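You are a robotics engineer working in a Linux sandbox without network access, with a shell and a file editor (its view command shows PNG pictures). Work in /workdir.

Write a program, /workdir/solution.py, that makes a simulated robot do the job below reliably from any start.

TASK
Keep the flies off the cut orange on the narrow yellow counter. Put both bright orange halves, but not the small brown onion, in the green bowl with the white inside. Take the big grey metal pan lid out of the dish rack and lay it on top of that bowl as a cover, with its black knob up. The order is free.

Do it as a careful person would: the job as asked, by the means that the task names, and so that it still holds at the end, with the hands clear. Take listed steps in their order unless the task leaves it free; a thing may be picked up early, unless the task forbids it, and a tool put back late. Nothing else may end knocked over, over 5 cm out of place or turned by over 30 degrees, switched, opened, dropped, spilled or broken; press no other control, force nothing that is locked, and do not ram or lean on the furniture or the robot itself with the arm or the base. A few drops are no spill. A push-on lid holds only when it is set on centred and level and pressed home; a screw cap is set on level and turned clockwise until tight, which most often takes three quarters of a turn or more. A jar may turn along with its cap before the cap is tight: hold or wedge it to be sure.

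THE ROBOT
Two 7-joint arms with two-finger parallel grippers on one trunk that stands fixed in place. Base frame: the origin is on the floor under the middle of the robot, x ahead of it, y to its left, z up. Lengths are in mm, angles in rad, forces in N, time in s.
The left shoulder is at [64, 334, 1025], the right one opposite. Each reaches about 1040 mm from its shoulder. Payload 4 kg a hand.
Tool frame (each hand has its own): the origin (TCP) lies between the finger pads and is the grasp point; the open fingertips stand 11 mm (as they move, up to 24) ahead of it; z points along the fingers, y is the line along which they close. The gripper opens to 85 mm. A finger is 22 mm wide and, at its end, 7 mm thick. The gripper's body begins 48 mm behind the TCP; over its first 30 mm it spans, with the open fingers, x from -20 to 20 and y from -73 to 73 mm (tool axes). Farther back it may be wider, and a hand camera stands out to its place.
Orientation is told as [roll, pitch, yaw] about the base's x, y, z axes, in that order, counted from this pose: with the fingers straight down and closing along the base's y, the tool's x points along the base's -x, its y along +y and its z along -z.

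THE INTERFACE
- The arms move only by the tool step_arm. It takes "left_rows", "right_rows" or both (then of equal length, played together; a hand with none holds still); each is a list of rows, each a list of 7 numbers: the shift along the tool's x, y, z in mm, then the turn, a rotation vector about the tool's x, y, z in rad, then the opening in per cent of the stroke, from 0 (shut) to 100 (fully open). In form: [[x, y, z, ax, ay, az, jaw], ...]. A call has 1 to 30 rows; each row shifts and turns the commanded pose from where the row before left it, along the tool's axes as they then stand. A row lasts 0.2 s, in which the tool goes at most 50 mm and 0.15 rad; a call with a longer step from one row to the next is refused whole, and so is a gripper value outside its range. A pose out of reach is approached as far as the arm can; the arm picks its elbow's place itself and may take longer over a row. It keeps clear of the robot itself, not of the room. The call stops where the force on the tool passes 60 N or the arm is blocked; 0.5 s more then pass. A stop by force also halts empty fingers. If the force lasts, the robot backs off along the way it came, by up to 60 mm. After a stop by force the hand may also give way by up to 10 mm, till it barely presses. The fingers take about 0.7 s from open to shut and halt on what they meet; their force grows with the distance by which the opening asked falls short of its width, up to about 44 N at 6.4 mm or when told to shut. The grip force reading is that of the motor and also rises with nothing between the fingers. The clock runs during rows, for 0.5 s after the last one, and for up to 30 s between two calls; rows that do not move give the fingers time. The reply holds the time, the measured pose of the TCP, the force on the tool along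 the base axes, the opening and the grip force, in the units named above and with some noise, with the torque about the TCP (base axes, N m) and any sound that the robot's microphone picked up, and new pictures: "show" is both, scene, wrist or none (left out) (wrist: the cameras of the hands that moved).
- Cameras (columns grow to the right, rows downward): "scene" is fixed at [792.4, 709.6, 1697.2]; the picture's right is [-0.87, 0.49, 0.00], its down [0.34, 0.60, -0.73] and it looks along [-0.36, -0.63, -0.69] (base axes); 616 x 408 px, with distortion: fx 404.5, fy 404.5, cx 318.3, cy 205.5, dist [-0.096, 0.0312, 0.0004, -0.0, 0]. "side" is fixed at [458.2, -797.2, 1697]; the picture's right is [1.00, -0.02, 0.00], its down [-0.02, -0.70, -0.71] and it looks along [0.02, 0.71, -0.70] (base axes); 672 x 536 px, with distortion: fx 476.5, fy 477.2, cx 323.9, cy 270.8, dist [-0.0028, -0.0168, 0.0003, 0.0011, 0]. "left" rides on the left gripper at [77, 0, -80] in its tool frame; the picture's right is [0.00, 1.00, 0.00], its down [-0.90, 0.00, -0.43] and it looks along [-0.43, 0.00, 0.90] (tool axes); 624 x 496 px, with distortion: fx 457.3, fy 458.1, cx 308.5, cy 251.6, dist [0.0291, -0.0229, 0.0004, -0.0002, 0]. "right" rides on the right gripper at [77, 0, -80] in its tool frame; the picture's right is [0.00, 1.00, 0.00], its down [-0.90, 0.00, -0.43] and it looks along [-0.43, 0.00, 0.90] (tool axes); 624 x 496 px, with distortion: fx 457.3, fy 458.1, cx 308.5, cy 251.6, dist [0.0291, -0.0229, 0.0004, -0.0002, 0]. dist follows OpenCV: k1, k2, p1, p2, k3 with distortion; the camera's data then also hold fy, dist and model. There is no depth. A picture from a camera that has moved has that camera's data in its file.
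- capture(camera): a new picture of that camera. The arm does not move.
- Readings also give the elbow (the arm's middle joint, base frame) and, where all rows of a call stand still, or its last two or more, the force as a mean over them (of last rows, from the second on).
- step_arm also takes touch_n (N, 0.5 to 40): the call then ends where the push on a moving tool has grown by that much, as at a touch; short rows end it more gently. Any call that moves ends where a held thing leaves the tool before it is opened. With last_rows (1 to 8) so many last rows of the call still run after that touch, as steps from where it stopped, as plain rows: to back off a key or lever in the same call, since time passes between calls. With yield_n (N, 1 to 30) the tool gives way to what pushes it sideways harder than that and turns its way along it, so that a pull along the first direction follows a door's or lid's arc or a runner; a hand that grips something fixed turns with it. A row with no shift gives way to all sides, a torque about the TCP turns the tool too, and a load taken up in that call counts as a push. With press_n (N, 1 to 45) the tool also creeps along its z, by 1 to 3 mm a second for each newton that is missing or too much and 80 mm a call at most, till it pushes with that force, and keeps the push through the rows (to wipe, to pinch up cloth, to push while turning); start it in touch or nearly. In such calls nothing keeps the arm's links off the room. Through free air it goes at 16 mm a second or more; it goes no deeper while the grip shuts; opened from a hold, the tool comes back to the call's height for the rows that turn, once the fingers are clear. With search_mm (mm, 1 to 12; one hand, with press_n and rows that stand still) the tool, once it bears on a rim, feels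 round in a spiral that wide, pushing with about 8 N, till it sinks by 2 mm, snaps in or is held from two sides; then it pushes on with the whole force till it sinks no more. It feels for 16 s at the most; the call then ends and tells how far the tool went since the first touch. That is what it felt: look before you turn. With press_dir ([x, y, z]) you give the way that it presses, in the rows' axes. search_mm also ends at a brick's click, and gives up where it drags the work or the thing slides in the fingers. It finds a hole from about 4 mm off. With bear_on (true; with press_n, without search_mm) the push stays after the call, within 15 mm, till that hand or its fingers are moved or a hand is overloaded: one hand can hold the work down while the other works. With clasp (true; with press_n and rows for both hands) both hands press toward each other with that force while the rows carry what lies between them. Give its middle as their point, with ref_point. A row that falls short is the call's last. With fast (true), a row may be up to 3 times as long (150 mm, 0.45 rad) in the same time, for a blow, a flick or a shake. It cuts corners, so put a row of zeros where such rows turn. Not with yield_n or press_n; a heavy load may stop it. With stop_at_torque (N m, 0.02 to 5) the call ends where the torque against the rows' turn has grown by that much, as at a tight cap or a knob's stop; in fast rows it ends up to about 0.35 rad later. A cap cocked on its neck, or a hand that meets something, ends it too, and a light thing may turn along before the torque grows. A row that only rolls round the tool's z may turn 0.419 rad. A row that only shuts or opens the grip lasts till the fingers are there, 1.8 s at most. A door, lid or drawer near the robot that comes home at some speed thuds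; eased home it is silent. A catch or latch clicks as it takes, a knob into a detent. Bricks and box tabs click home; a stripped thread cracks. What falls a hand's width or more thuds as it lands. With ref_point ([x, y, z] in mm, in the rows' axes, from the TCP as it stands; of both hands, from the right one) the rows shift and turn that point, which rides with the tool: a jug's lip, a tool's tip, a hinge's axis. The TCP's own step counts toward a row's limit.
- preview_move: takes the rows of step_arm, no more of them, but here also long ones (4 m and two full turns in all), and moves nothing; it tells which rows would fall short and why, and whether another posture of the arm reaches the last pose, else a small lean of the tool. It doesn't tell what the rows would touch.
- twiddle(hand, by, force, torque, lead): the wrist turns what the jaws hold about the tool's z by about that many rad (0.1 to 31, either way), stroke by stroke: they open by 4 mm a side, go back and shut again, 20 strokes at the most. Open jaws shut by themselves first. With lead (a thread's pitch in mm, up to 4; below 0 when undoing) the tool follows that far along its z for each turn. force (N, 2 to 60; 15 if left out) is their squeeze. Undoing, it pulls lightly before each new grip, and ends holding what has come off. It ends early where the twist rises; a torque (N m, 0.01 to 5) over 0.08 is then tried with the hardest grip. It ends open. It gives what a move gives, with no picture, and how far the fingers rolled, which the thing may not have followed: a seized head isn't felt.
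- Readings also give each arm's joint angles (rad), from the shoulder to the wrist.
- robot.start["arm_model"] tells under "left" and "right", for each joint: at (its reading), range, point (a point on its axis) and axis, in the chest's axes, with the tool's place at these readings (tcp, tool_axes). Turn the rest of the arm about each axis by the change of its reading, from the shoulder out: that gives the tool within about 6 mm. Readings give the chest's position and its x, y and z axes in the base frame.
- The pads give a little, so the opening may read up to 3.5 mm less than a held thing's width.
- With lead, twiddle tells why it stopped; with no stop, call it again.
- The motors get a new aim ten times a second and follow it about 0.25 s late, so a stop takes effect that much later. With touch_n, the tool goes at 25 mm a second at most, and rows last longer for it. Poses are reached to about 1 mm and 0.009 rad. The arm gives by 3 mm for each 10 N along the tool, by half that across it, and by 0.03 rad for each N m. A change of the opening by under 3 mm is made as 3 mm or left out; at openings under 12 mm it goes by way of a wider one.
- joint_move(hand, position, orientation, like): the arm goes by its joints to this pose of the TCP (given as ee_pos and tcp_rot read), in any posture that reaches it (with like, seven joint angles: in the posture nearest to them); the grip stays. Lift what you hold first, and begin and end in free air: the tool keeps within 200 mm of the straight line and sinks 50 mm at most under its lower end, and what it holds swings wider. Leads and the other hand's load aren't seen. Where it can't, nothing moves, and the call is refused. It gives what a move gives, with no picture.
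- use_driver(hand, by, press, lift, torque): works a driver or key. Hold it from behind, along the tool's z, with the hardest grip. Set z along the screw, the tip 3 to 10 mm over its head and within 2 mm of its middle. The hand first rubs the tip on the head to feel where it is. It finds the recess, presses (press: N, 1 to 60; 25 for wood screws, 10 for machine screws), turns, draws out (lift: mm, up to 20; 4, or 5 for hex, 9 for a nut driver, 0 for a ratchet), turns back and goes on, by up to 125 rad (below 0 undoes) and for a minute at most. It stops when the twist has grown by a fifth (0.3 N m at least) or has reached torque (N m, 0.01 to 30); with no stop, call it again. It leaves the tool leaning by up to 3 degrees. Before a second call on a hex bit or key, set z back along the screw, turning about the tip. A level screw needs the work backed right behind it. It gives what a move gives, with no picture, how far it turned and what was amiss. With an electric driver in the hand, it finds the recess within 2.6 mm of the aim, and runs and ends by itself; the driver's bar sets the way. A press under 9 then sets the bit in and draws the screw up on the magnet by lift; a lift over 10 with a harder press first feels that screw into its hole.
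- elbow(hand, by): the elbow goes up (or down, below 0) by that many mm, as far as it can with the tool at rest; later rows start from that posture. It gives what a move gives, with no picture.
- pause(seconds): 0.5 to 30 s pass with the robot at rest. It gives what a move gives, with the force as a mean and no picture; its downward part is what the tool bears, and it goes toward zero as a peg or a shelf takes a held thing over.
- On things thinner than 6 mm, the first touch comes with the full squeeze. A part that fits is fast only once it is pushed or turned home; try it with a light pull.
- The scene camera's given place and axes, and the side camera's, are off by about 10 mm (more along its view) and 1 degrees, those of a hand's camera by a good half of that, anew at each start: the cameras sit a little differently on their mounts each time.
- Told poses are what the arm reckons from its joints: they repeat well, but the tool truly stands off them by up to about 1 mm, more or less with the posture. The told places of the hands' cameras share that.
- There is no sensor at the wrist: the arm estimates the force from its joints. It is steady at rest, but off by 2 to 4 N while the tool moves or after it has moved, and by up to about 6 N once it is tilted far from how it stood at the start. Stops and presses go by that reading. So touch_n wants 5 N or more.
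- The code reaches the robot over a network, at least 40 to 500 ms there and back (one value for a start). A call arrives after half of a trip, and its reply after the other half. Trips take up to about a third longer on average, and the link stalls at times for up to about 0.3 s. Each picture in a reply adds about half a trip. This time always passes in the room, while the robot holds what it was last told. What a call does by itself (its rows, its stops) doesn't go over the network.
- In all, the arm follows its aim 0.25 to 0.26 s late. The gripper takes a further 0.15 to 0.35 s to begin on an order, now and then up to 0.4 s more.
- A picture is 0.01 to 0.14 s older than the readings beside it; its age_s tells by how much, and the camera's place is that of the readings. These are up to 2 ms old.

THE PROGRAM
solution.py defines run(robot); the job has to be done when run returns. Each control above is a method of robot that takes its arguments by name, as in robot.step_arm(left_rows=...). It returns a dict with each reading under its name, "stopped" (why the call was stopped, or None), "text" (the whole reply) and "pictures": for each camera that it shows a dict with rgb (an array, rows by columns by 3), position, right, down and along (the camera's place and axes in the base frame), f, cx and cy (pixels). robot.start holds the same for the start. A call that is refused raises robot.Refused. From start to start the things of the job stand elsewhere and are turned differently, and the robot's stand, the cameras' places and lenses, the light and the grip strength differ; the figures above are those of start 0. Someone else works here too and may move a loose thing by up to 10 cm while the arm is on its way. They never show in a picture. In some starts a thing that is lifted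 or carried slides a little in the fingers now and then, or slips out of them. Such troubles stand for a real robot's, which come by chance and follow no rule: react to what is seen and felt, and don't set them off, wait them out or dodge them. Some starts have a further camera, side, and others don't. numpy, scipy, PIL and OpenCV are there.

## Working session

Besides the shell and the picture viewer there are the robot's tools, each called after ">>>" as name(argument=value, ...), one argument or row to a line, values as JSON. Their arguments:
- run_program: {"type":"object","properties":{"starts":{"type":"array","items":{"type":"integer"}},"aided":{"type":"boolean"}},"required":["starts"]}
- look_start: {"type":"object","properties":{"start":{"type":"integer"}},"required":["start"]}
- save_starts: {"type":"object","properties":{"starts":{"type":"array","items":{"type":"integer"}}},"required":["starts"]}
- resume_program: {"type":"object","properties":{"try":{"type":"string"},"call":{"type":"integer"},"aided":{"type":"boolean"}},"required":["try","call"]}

Start 0 reads:
clock: 0.0
left_ee_pos: [373.1, 51.5, 1194.0]
left_tcp_rot: [0.0, -0.002, 0.002]
left_wrist_force: [0.0, 0.0, 0.0]
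left_wrist_torque: [0.0, 0.0, 0.0]
left_width: 85.2
left_grip_force: 0.0
left_joint angles: [0.745, 0.271, 0.031, 1.065, -0.007, 1.805, 2.423]
left_elbow: [146.9, 257.0, 1429.8]
right_ee_pos: [292.6, -236.1, 1231.1]
right_tcp_rot: [0.002, -0.002, 0.0]
right_wrist_force: [0.0, 0.0, 0.0]
right_wrist_torque: [0.0, 0.0, 0.0]
right_width: 85.2
right_grip_force: 0.1
right_joint angles: [1.412, -0.211, 0.756, 1.389, 0.152, 1.901, 2.524]
right_elbow: [54.1, -414.0, 1436.9]
chest position: [-0.0, -0.0, 1024.6]
chest axes: [[1.0, 0.0, 0.0], [0.0, 1.0, 0.0], [0.0, 0.0, 1.0]]
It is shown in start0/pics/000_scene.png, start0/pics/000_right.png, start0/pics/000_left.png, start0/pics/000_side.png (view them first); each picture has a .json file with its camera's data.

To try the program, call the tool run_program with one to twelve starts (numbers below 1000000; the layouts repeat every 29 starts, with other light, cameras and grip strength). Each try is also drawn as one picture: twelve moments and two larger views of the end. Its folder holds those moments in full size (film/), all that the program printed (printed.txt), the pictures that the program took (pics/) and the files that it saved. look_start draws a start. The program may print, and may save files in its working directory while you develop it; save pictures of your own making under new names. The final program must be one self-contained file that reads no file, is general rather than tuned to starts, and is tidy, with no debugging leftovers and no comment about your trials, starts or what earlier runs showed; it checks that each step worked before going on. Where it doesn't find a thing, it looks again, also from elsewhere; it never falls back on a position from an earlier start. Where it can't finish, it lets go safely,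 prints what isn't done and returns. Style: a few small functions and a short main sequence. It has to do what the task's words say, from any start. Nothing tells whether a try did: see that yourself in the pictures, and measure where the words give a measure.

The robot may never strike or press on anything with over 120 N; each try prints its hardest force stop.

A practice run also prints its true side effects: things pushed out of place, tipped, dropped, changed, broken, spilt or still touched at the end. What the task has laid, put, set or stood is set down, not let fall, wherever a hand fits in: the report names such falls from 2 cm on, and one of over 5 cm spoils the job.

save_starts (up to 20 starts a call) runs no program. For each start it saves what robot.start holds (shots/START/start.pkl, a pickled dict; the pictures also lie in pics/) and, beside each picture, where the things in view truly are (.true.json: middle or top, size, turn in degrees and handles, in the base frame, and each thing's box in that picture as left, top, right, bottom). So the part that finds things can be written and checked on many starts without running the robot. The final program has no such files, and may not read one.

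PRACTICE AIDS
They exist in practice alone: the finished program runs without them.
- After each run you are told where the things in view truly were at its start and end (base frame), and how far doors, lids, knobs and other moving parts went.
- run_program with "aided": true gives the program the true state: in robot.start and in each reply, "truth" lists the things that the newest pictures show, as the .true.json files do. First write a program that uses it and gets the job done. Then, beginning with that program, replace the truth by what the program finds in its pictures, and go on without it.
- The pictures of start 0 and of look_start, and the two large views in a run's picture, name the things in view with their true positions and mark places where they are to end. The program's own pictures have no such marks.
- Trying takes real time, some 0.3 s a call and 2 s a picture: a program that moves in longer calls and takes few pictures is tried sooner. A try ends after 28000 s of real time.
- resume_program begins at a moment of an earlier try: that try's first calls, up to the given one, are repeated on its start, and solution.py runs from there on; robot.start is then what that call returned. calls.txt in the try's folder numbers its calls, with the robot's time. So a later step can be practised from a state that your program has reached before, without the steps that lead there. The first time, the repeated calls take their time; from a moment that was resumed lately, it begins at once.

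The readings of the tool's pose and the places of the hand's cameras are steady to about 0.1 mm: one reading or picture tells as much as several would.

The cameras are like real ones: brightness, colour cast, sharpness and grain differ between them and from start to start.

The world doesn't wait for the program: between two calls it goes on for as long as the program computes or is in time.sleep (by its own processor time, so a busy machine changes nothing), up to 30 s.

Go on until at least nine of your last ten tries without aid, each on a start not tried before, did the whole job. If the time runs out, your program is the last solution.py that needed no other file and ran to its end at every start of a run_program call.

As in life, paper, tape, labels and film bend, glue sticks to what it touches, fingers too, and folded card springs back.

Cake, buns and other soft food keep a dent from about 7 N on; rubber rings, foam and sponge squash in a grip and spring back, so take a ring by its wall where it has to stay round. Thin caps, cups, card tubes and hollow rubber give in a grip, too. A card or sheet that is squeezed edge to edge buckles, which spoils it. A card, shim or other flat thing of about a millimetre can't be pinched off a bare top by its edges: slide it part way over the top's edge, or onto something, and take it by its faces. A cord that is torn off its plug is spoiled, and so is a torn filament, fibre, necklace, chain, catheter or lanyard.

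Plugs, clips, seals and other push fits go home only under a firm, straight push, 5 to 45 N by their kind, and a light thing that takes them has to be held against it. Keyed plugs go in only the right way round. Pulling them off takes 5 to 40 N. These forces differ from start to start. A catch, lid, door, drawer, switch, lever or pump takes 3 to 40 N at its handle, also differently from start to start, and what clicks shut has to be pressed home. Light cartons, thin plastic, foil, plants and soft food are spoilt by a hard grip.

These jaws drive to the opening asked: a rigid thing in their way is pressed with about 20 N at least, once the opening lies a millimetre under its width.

```bash
cd /workdir; ls -laR . | head -50; cat start0/pics/*.json; nproc; free -g; python3 -c "import cv2, scipy, numpy; print(cv2.__version__, scipy.__version__, numpy.__version__)"; pip list 2>/dev/null
```

```text
.:
total 16
drwxr-xr-x  4 agent agent 4096 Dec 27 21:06 .
drwxr-xr-x 22 root  root  4096 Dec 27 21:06 ..
drwxr-xr-x  2 agent agent 4096 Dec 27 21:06 pics
drwxr-xr-x  3 agent agent 4096 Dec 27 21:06 start0

./pics:
total 8
drwxr-xr-x 2 agent agent 4096 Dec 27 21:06 .
drwxr-xr-x 4 agent agent 4096 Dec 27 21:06 ..

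./start0:
total 12
drwxr-xr-x 3 agent agent 4096 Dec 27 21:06 .
drwxr-xr-x 4 agent agent 4096 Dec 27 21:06 ..
drwxr-xr-x 2 agent agent 4096 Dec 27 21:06 pics

./start0/pics:
total 1620
drwxr-xr-x 2 agent agent   4096 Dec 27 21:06 .
drwxr-xr-x 3 agent agent   4096 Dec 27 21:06 ..
-rw-r--r-- 1 agent agent    272 Jan  1  1970 000_left.json
-rw-r--r-- 1 agent agent 442391 Jan  1  1970 000_left.png
-rw-r--r-- 1 agent agent    273 Jan  1  1970 000_right.json
-rw-r--r-- 1 agent agent 315695 Jan  1  1970 000_right.png
-rw-r--r-- 1 agent agent    268 Jan  1  1970 000_scene.json
-rw-r--r-- 1 agent agent 362261 Jan  1  1970 000_scene.png
-rw-r--r-- 1 agent agent    274 Jan  1  1970 000_side.json
-rw-r--r-- 1 agent agent 502547 Jan  1  1970 000_side.png
{"position": [297.1, 51.4, 1273.2], "right": [-0.0019, 1.0, -0.0003], "down": [0.9029, 0.0018, 0.4298], "along": [0.4298, 0.0006, -0.9029], "f": 457.3, "cx": 308.5, "cy": 251.6, "fy": 458.1, "dist": [0.0291, -0.0229, 0.0004, -0.0002, 0], "model": "radial", "age_s": 0.024}{"position": [216.6, -236.1, 1311.7], "right": [0.0005, 1.0, 0.0016], "down": [0.9027, -0.0011, 0.4302], "along": [0.4302, 0.0013, -0.9027], "f": 457.3, "cx": 308.5, "cy": 251.6, "fy": 458.1, "dist": [0.0291, -0.0229, 0.0004, -0.0002, 0], "model": "radial", "age_s": 0.032}{"position": [792.4, 709.6, 1697.2], "right": [-0.8705, 0.4921, 0.0], "down": [0.3384, 0.5986, -0.726], "along": [-0.3573, -0.632, -0.6877], "f": 404.5, "cx": 318.3, "cy": 205.5, "fy": 404.5, "dist": [-0.096, 0.0312, 0.0004, -0.0, 0], "model": "radial", "age_s": 0.07}{"position": [458.2, -797.2, 1697.0], "right": [0.9997, -0.0225, 0.0], "down": [-0.0158, -0.7013, -0.7127], "along": [0.016, 0.7125, -0.7015], "f": 476.5, "cx": 323.9, "cy": 270.8, "fy": 477.2, "dist": [-0.0028, -0.0168, 0.0003, 0.0011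, 0], "model": "radial", "age_s": 0.08}2
               total        used        free      shared  buff/cache   available
Mem:               3           0           3           0           0           3
Swap:              0           0           0
4.12.0 1.16.1 2.3.5
```

View /workdir/start0/pics/000_scene.png

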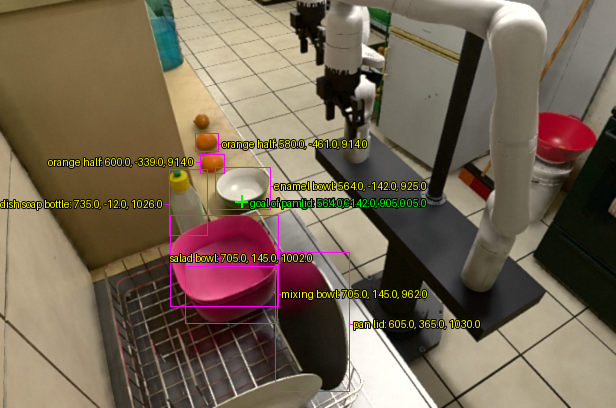

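View /workdir/start0/pics/000_side.png

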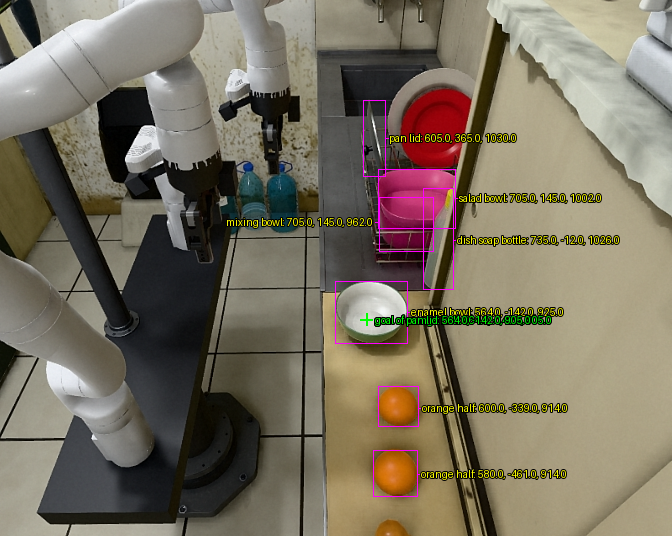

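View /workdir/start0/pics/000_left.png

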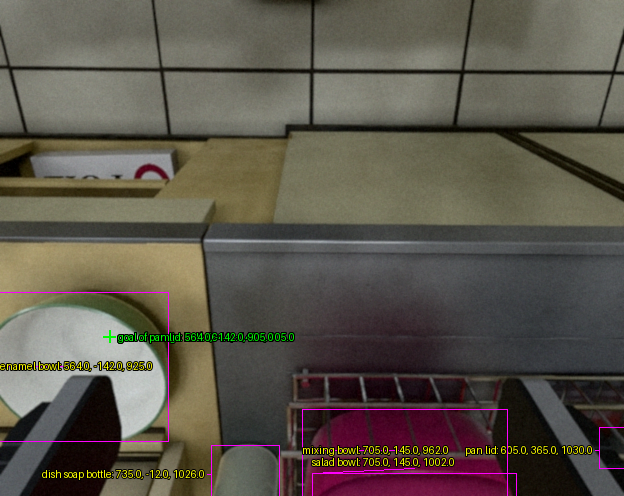

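View /workdir/start0/pics/000_right.png

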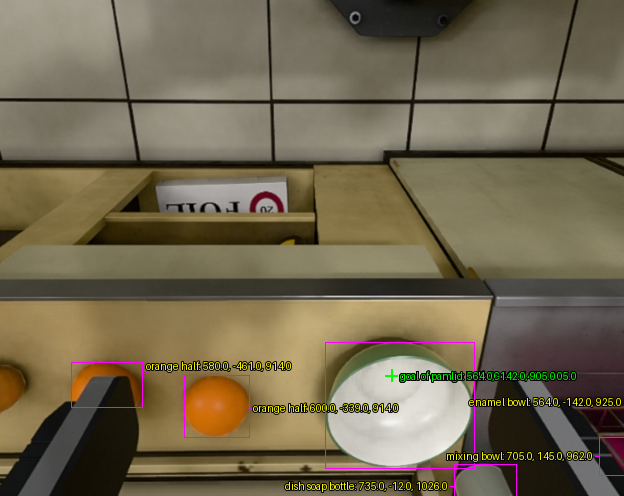

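>>> save_starts(
  starts=[0,1,2,3,4,5,6,7,8,9,10,11,12,13,14,15,16,17,18,19],
)

```text
shots/0: start.pkl, pics/000_scene.true.json, pics/000_right.true.json, pics/000_left.true.json, pics/000_side.true.json
shots/1: start.pkl, pics/000_scene.true.json, pics/000_right.true.json, pics/000_left.true.json, pics/000_side.true.json
shots/2: start.pkl, pics/000_scene.true.json, pics/000_right.true.json, pics/000_left.true.json, pics/000_side.true.json
shots/3: start.pkl, pics/000_scene.true.json, pics/000_right.true.json, pics/000_left.true.json, pics/000_side.true.json
shots/4: start.pkl, pics/000_scene.true.json, pics/000_right.true.json, pics/000_left.true.json, pics/000_side.true.json
shots/5: start.pkl, pics/000_scene.true.json, pics/000_right.true.json, pics/000_left.true.json, pics/000_side.true.json
shots/6: start.pkl, pics/000_scene.true.json, pics/000_right.true.json, pics/000_left.true.json, pics/000_side.true.json
shots/7: start.pkl, pics/000_scene.true.json, pics/000_right.true.json, pics/000_left.true.json, pics/000_side.true.json
shots/8: start.pkl, pics/000_scene.true.json, pics/000_right.true.json, pics/000_left.true.json, pics/000_side.true.json
shots/9: start.pkl, pics/000_scene.true.json, pics/000_right.true.json, pics/000_left.true.json, pics/000_side.true.json
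shots/10: start.pkl, pics/000_scene.true.json, pics/000_right.true.json, pics/000_left.true.json, pics/000_side.true.json
shots/11: start.pkl, pics/000_scene.true.json, pics/000_right.true.json, pics/000_left.true.json, pics/000_side.true.json
shots/12: start.pkl, pics/000_scene.true.json, pics/000_right.true.json, pics/000_left.true.json, pics/000_side.true.json
shots/13: start.pkl, pics/000_scene.true.json, pics/000_right.true.json, pics/000_left.true.json, pics/000_side.true.json
shots/14: start.pkl, pics/000_scene.true.json, pics/000_right.true.json, pics/000_left.true.json, pics/000_side.true.json
shots/15: start.pkl, pics/000_scene.true.json, pics/000_right.true.json, pics/000_left.true.json, pics/000_side.true.json
shots/16: start.pkl, pics/000_scene.true.json, pics/000_right.true.json, pics/000_left.true.json, pics/000_side.true.json
shots/17: start.pkl, pics/000_scene.true.json, pics/000_right.true.json, pics/000_left.true.json, pics/000_side.true.json
shots/18: start.pkl, pics/000_scene.true.json, pics/000_right.true.json, pics/000_left.true.json, pics/000_side.true.json
shots/19: start.pkl, pics/000_scene.true.json, pics/000_right.true.json, pics/000_left.true.json, pics/000_side.true.json
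```

```bash
cd /workdir; ls shots/1 shots/1/pics; cat shots/0/pics/000_scene.true.json; echo; cat shots/0/pics/000_side.true.json; echo; python3 -c "
import pickle
d=pickle.load(open('shots/0/start.pkl','rb'))
for k,v in d.items():
    if k=='pictures':
        for c,p in v.items(): print(c,{kk:(vv.shape if hasattr(vv,'shape') else vv) for kk,vv in p.items()})
    else: print(k,repr(v))
"
```

```text
shots/1:
pics
start.pkl

shots/1/pics:
000_left.json
000_left.png
000_left.true.json
000_right.json
000_right.png
000_right.true.json
000_scene.json
000_scene.png
000_scene.true.json
000_side.json
000_side.png
000_side.true.json
{"time_s": 0.0, "things": [{"name": "orange half", "centre": [600.0, -339.0, 914.0], "size": [74.0, 74.0, 38.0], "yaw": -68.0, "tilt": 0, "foot_top_z": [895.0, 933.0], "box": [200, 154, 224, 173]}, {"name": "enamel bowl", "centre": [564.0, -142.0, 925.0], "size": [150.0, 146.0, 61.0], "yaw": 179.0, "tilt": 0, "foot_top_z": [895.0, 956.0], "box": [215, 167, 270, 209]}, {"name": "orange half", "centre": [580.0, -461.0, 914.0], "size": [74.0, 74.0, 38.0], "yaw": -119.0, "tilt": 0, "foot_top_z": [895.0, 933.0], "box": [195, 133, 218, 151]}, {"name": "pan lid", "centre": [605.0, 365.0, 1030.0], "size": [250.0, 250.0, 45.0], "yaw": 180.0, "tilt": 105, "foot_top_z": [903.0, 1156.0], "handles": [[588.0, 365.0, 1025.0]], "box": [275, 252, 349, 391]}, {"name": "salad bowl", "centre": [705.0, 145.0, 1002.0], "size": [208.0, 207.0, 71.0], "yaw": 0.0, "tilt": 0, "foot_top_z": [967.0, 1037.0], "box": [170, 215, 278, 306]}, {"name": "dish soap bottle", "centre": [735.0, -12.0, 1026.0], "size": [66.0, 66.0, 262.0], "yaw": 0.0, "tilt": 0, "foot_top_z": [895.0, 1157.0], "box": [169, 169, 207, 235]}, {"name": "mixing bowl", "centre": [705.0, 145.0, 962.0], "size": [200.0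, 199.0, 95.0], "yaw": 0.0, "tilt": 0, "foot_top_z": [914.0, 1009.0], "box": [185, 266, 277, 323]}]}
{"time_s": 0.0, "things": [{"name": "orange half", "centre": [600.0, -339.0, 914.0], "size": [74.0, 74.0, 38.0], "yaw": -68.0, "tilt": 0, "foot_top_z": [895.0, 933.0], "box": [378, 386, 418, 426]}, {"name": "enamel bowl", "centre": [564.0, -142.0, 925.0], "size": [150.0, 146.0, 61.0], "yaw": 179.0, "tilt": 0, "foot_top_z": [895.0, 956.0], "box": [335, 281, 407, 343]}, {"name": "orange half", "centre": [580.0, -461.0, 914.0], "size": [74.0, 74.0, 38.0], "yaw": -119.0, "tilt": 0, "foot_top_z": [895.0, 933.0], "box": [373, 450, 417, 496]}, {"name": "pan lid", "centre": [605.0, 365.0, 1030.0], "size": [250.0, 250.0, 45.0], "yaw": 180.0, "tilt": 105, "foot_top_z": [903.0, 1156.0], "handles": [[588.0, 365.0, 1025.0]], "box": [363, 100, 385, 176]}, {"name": "salad bowl", "centre": [705.0, 145.0, 1002.0], "size": [208.0, 207.0, 71.0], "yaw": 0.0, "tilt": 0, "foot_top_z": [967.0, 1037.0], "box": [378, 169, 455, 228]}, {"name": "dish soap bottle", "centre": [735.0, -12.0, 1026.0], "size": [66.0, 66.0, 262.0], "yaw": 0.0, "tilt": 0, "foot_top_z": [895.0, 1157.0], "box": [423, 188, 453, 289]}, {"name": "mixing bowl", "centre": [705.0, 145.0, 962.0], "size": [200.0, 199.0, 95.0], "yaw": 0.0, "tilt": 0, "foot_top_z": [914.0, 1009.0], "box": [379, 197, 433, 251]}]}
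stopped None
text 'clock: 0.0\nleft_ee_pos: [373.1, 51.5, 1194.0]\nleft_tcp_rot: [0.0, -0.002, 0.002]\nleft_wrist_force: [0.0, 0.0, 0.0]\nleft_wrist_torque: [0.0, 0.0, 0.0]\nleft_width: 85.2\nleft_grip_force: 0.0\nleft_joint angles: [0.745, 0.271, 0.031, 1.065, -0.007, 1.805, 2.423]\nleft_elbow: [146.9, 257.0, 1429.8]\nright_ee_pos: [292.6, -236.1, 1231.1]\nright_tcp_rot: [0.002, -0.002, 0.0]\nright_wrist_force: [0.0, 0.0, 0.0]\nright_wrist_torque: [0.0, 0.0, 0.0]\nright_width: 85.2\nright_grip_force: 0.1\nright_joint angles: [1.412, -0.211, 0.756, 1.389, 0.152, 1.901, 2.524]\nright_elbow: [54.1, -414.0, 1436.9]\nchest position: [-0.0, -0.0, 1024.6]\nchest axes: [[1.0, 0.0, 0.0], [0.0, 1.0, 0.0], [0.0, 0.0, 1.0]]'
clock 0.0
left_ee_pos [373.1, 51.5, 1194.0]
left_tcp_rot [0.0, -0.002, 0.002]
left_wrist_force [0.0, 0.0, 0.0]
left_wrist_torque [0.0, 0.0, 0.0]
left_width 85.2
left_grip_force 0.0
left_joint angles [0.745, 0.271, 0.031, 1.065, -0.007, 1.805, 2.423]
left_elbow [146.9, 257.0, 1429.8]
right_ee_pos [292.6, -236.1, 1231.1]
right_tcp_rot [0.002, -0.002, 0.0]
right_wrist_force [0.0, 0.0, 0.0]
right_wrist_torque [0.0, 0.0, 0.0]
right_width 85.2
right_grip_force 0.1
right_joint angles [1.412, -0.211, 0.756, 1.389, 0.152, 1.901, 2.524]
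right_elbow [54.1, -414.0, 1436.9]
chest position [-0.0, -0.0, 1024.6]
chest axes [[1.0, 0.0, 0.0], [0.0, 1.0, 0.0], [0.0, 0.0, 1.0]]
scene {'position': (3,), 'right': (3,), 'down': (3,), 'along': (3,), 'f': 404.5, 'cx': 318.3, 'cy': 205.5, 'fy': 404.5, 'dist': (5,), 'model': 'radial', 'age_s': 0.07, 'rgb': (408, 616, 3)}
right {'position': (3,), 'right': (3,), 'down': (3,), 'along': (3,), 'f': 457.3, 'cx': 308.5, 'cy': 251.6, 'fy': 458.1, 'dist': (5,), 'model': 'radial', 'age_s': 0.032, 'rgb': (496, 624, 3)}
left {'position': (3,), 'right': (3,), 'down': (3,), 'along': (3,), 'f': 457.3, 'cx': 308.5, 'cy': 251.6, 'fy': 458.1, 'dist': (5,), 'model': 'radial', 'age_s': 0.024, 'rgb': (496, 624, 3)}
side {'position': (3,), 'right': (3,), 'down': (3,), 'along': (3,), 'f': 476.5, 'cx': 323.9, 'cy': 270.8, 'fy': 477.2, 'dist': (5,), 'model': 'radial', 'age_s': 0.08, 'rgb': (536, 672, 3)}
arm_model {'left': {'at': [0.74438, 0.27122, 0.03072, 1.06413, -0.00785, 1.80519, 2.42304], 'range': [[-3.05433, 3.05433], [-2.19911, 2.19911], [-3.05433, 3.05433], [0.03491, 2.53073], [-3.05433, 3.05433], [-2.04204, 2.04204], [-3.05433, 3.05433]], 'point': [[60.0, 330.0, -128.4], [63.6, 334.0, 0.0], [109.4, 300.4, 202.7], [146.7, 257.4, 405.3], [295.3, 119.5, 453.9], [372.9, 51.7, 478.6], [373.0, 51.5, 311.2]], 'axis': [[0.0, 0.0, -1.0], [0.6776, 0.7355, 0.0], [0.1971, -0.1815, 0.9634], [0.6554, 0.7552, 0.0082], [0.7332, -0.6388, 0.2333], [0.6568, 0.7541, 0.0007], [0.0013, -0.0002, -1.0]], 'slides': [False, False, False, False, False, False, False], 'tcp': [373.2, 51.5, 169.1], 'tool_axes': [[-1.0, -0.0019, -0.0013], [-0.0019, 1.0, -0.0002], [0.0013, -0.0002, -1.0]]}, 'right': {'at': [1.41215, -0.21066, 0.75643, 1.38911, 0.15184, 1.90084, 2.52427], 'range': [[-3.05433, 3.05433], [-2.19911, 2.19911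], [-3.05433, 3.05433], [0.03491, 2.53073], [-3.05433, 3.05433], [-2.04204, 2.04204], [-3.05433, 3.05433]], 'point': [[60.0, -330.0, -128.4], [65.3, -330.9, 0.0], [64.6, -375.3, 205.7], [53.8, -413.8, 412.4], [210.6, -294.9, 481.3], [292.2, -236.8, 515.9], [292.4, -236.4, 348.4]], 'axis': [[0.0, 0.0, 1.0], [-0.9874, 0.1581, 0.0], [0.0331, 0.2065, -0.9779], [-0.6121, 0.7776, 0.1435], [-0.7711, -0.5468, -0.3263], [-0.5785, 0.8157, 0.0005], [-0.0016, -0.0017, 1.0]], 'slides': [False, False, False, False, False, False, False], 'tcp': [292.6, -236.1, 206.4], 'tool_axes': [[-1.0, 0.0003, -0.0016], [0.0003, 1.0, 0.0017], [0.0016, 0.0017, -1.0]]}}
```

>>> save_starts(
  starts=[20,21,22,23,24,25,26,27,28,29,30,31,32,33,34,35,36,37,38,39],
)

```text
shots/20: start.pkl, pics/000_scene.true.json, pics/000_right.true.json, pics/000_left.true.json, pics/000_side.true.json
shots/21: start.pkl, pics/000_scene.true.json, pics/000_right.true.json, pics/000_left.true.json, pics/000_side.true.json
shots/22: start.pkl, pics/000_scene.true.json, pics/000_right.true.json, pics/000_left.true.json, pics/000_side.true.json
shots/23: start.pkl, pics/000_scene.true.json, pics/000_right.true.json, pics/000_left.true.json, pics/000_side.true.json
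shots/24: start.pkl, pics/000_scene.true.json, pics/000_right.true.json, pics/000_left.true.json, pics/000_side.true.json
shots/25: start.pkl, pics/000_scene.true.json, pics/000_right.true.json, pics/000_left.true.json, pics/000_side.true.json
shots/26: start.pkl, pics/000_scene.true.json, pics/000_right.true.json, pics/000_left.true.json, pics/000_side.true.json
shots/27: start.pkl, pics/000_scene.true.json, pics/000_right.true.json, pics/000_left.true.json, pics/000_side.true.json
shots/28: start.pkl, pics/000_scene.true.json, pics/000_right.true.json, pics/000_left.true.json, pics/000_side.true.json
shots/29: start.pkl, pics/000_scene.true.json, pics/000_right.true.json, pics/000_left.true.json, pics/000_side.true.json
shots/30: start.pkl, pics/000_scene.true.json, pics/000_right.true.json, pics/000_left.true.json, pics/000_side.true.json
shots/31: start.pkl, pics/000_scene.true.json, pics/000_right.true.json, pics/000_left.true.json, pics/000_side.true.json
shots/32: start.pkl, pics/000_scene.true.json, pics/000_right.true.json, pics/000_left.true.json, pics/000_side.true.json
shots/33: start.pkl, pics/000_scene.true.json, pics/000_right.true.json, pics/000_left.true.json, pics/000_side.true.json
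shots/34: start.pkl, pics/000_scene.true.json, pics/000_right.true.json, pics/000_left.true.json, pics/000_side.true.json
shots/35: start.pkl, pics/000_scene.true.json, pics/000_right.true.json, pics/000_left.true.json, pics/000_side.true.json
shots/36: start.pkl, pics/000_scene.true.json, pics/000_right.true.json, pics/000_left.true.json, pics/000_side.true.json
shots/37: start.pkl, pics/000_scene.true.json, pics/000_right.true.json, pics/000_left.true.json, pics/000_side.true.json
shots/38: start.pkl, pics/000_scene.true.json, pics/000_right.true.json, pics/000_left.true.json, pics/000_side.true.json
shots/39: start.pkl, pics/000_scene.true.json, pics/000_right.true.json, pics/000_left.true.json, pics/000_side.true.json
```

```bash
cd /workdir; cat > dump.py <<'E'
import pickle,json,glob,sys
for s in range(40):
    d=pickle.load(open(f'shots/{s}/start.pkl','rb'))
    th={}
    for f in glob.glob(f'shots/{s}/pics/*.true.json'):
        for t in json.load(open(f))['things']:
            th[(t['name'],tuple(t['centre']))]=t
    print(s,list(d['pictures']),d['left_ee_pos'],d['right_ee_pos'],d['chest position'], d['pictures']['scene']['position'])
    for k in sorted(th):
        t=th[k]
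        print('    ',t['name'],t['centre'],t['size'],t['yaw'],t['tilt'],t['foot_top_z'],t.get('handles',''))
E
python3 dump.py
```

```text
0 ['scene', 'right', 'left', 'side'] [373.1, 51.5, 1194.0] [292.6, -236.1, 1231.1] [-0.0, -0.0, 1024.6] [ 792.4  709.6 1697.2]
     dish soap bottle [735.0, -12.0, 1026.0] [66.0, 66.0, 262.0] 0.0 0 [895.0, 1157.0] 
     enamel bowl [564.0, -142.0, 925.0] [150.0, 146.0, 61.0] 179.0 0 [895.0, 956.0] 
     mixing bowl [705.0, 145.0, 962.0] [200.0, 199.0, 95.0] 0.0 0 [914.0, 1009.0] 
     orange half [580.0, -461.0, 914.0] [74.0, 74.0, 38.0] -119.0 0 [895.0, 933.0] 
     orange half [600.0, -339.0, 914.0] [74.0, 74.0, 38.0] -68.0 0 [895.0, 933.0] 
     pan lid [605.0, 365.0, 1030.0] [250.0, 250.0, 45.0] 180.0 105 [903.0, 1156.0] [[588.0, 365.0, 1025.0]]
     salad bowl [705.0, 145.0, 1002.0] [208.0, 207.0, 71.0] 0.0 0 [967.0, 1037.0] 
1 ['scene', 'right', 'left', 'side'] [458.9, 28.9, 1193.3] [346.7, -418.3, 1193.3] [0.1, 0.0, 1024.7] [ 715.   752.6 2209.3]
     dish soap bottle [735.0, -12.0, 1026.0] [66.0, 66.0, 262.0] 0.0 0 [895.0, 1157.0] 
     enamel bowl [569.0, -256.0, 925.0] [150.0, 146.0, 61.0] -154.0 0 [895.0, 956.0] Traceback (most recent call last):
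  File "/workdir/dump.py", line 11, in <module>
    print('    ',t['name'],t['centre'],t['size'],t['yaw'],t['tilt'],t['foot_top_z'],t.get('handles',''))
                                       ~^^^^^^^^
KeyError: 'size'
```

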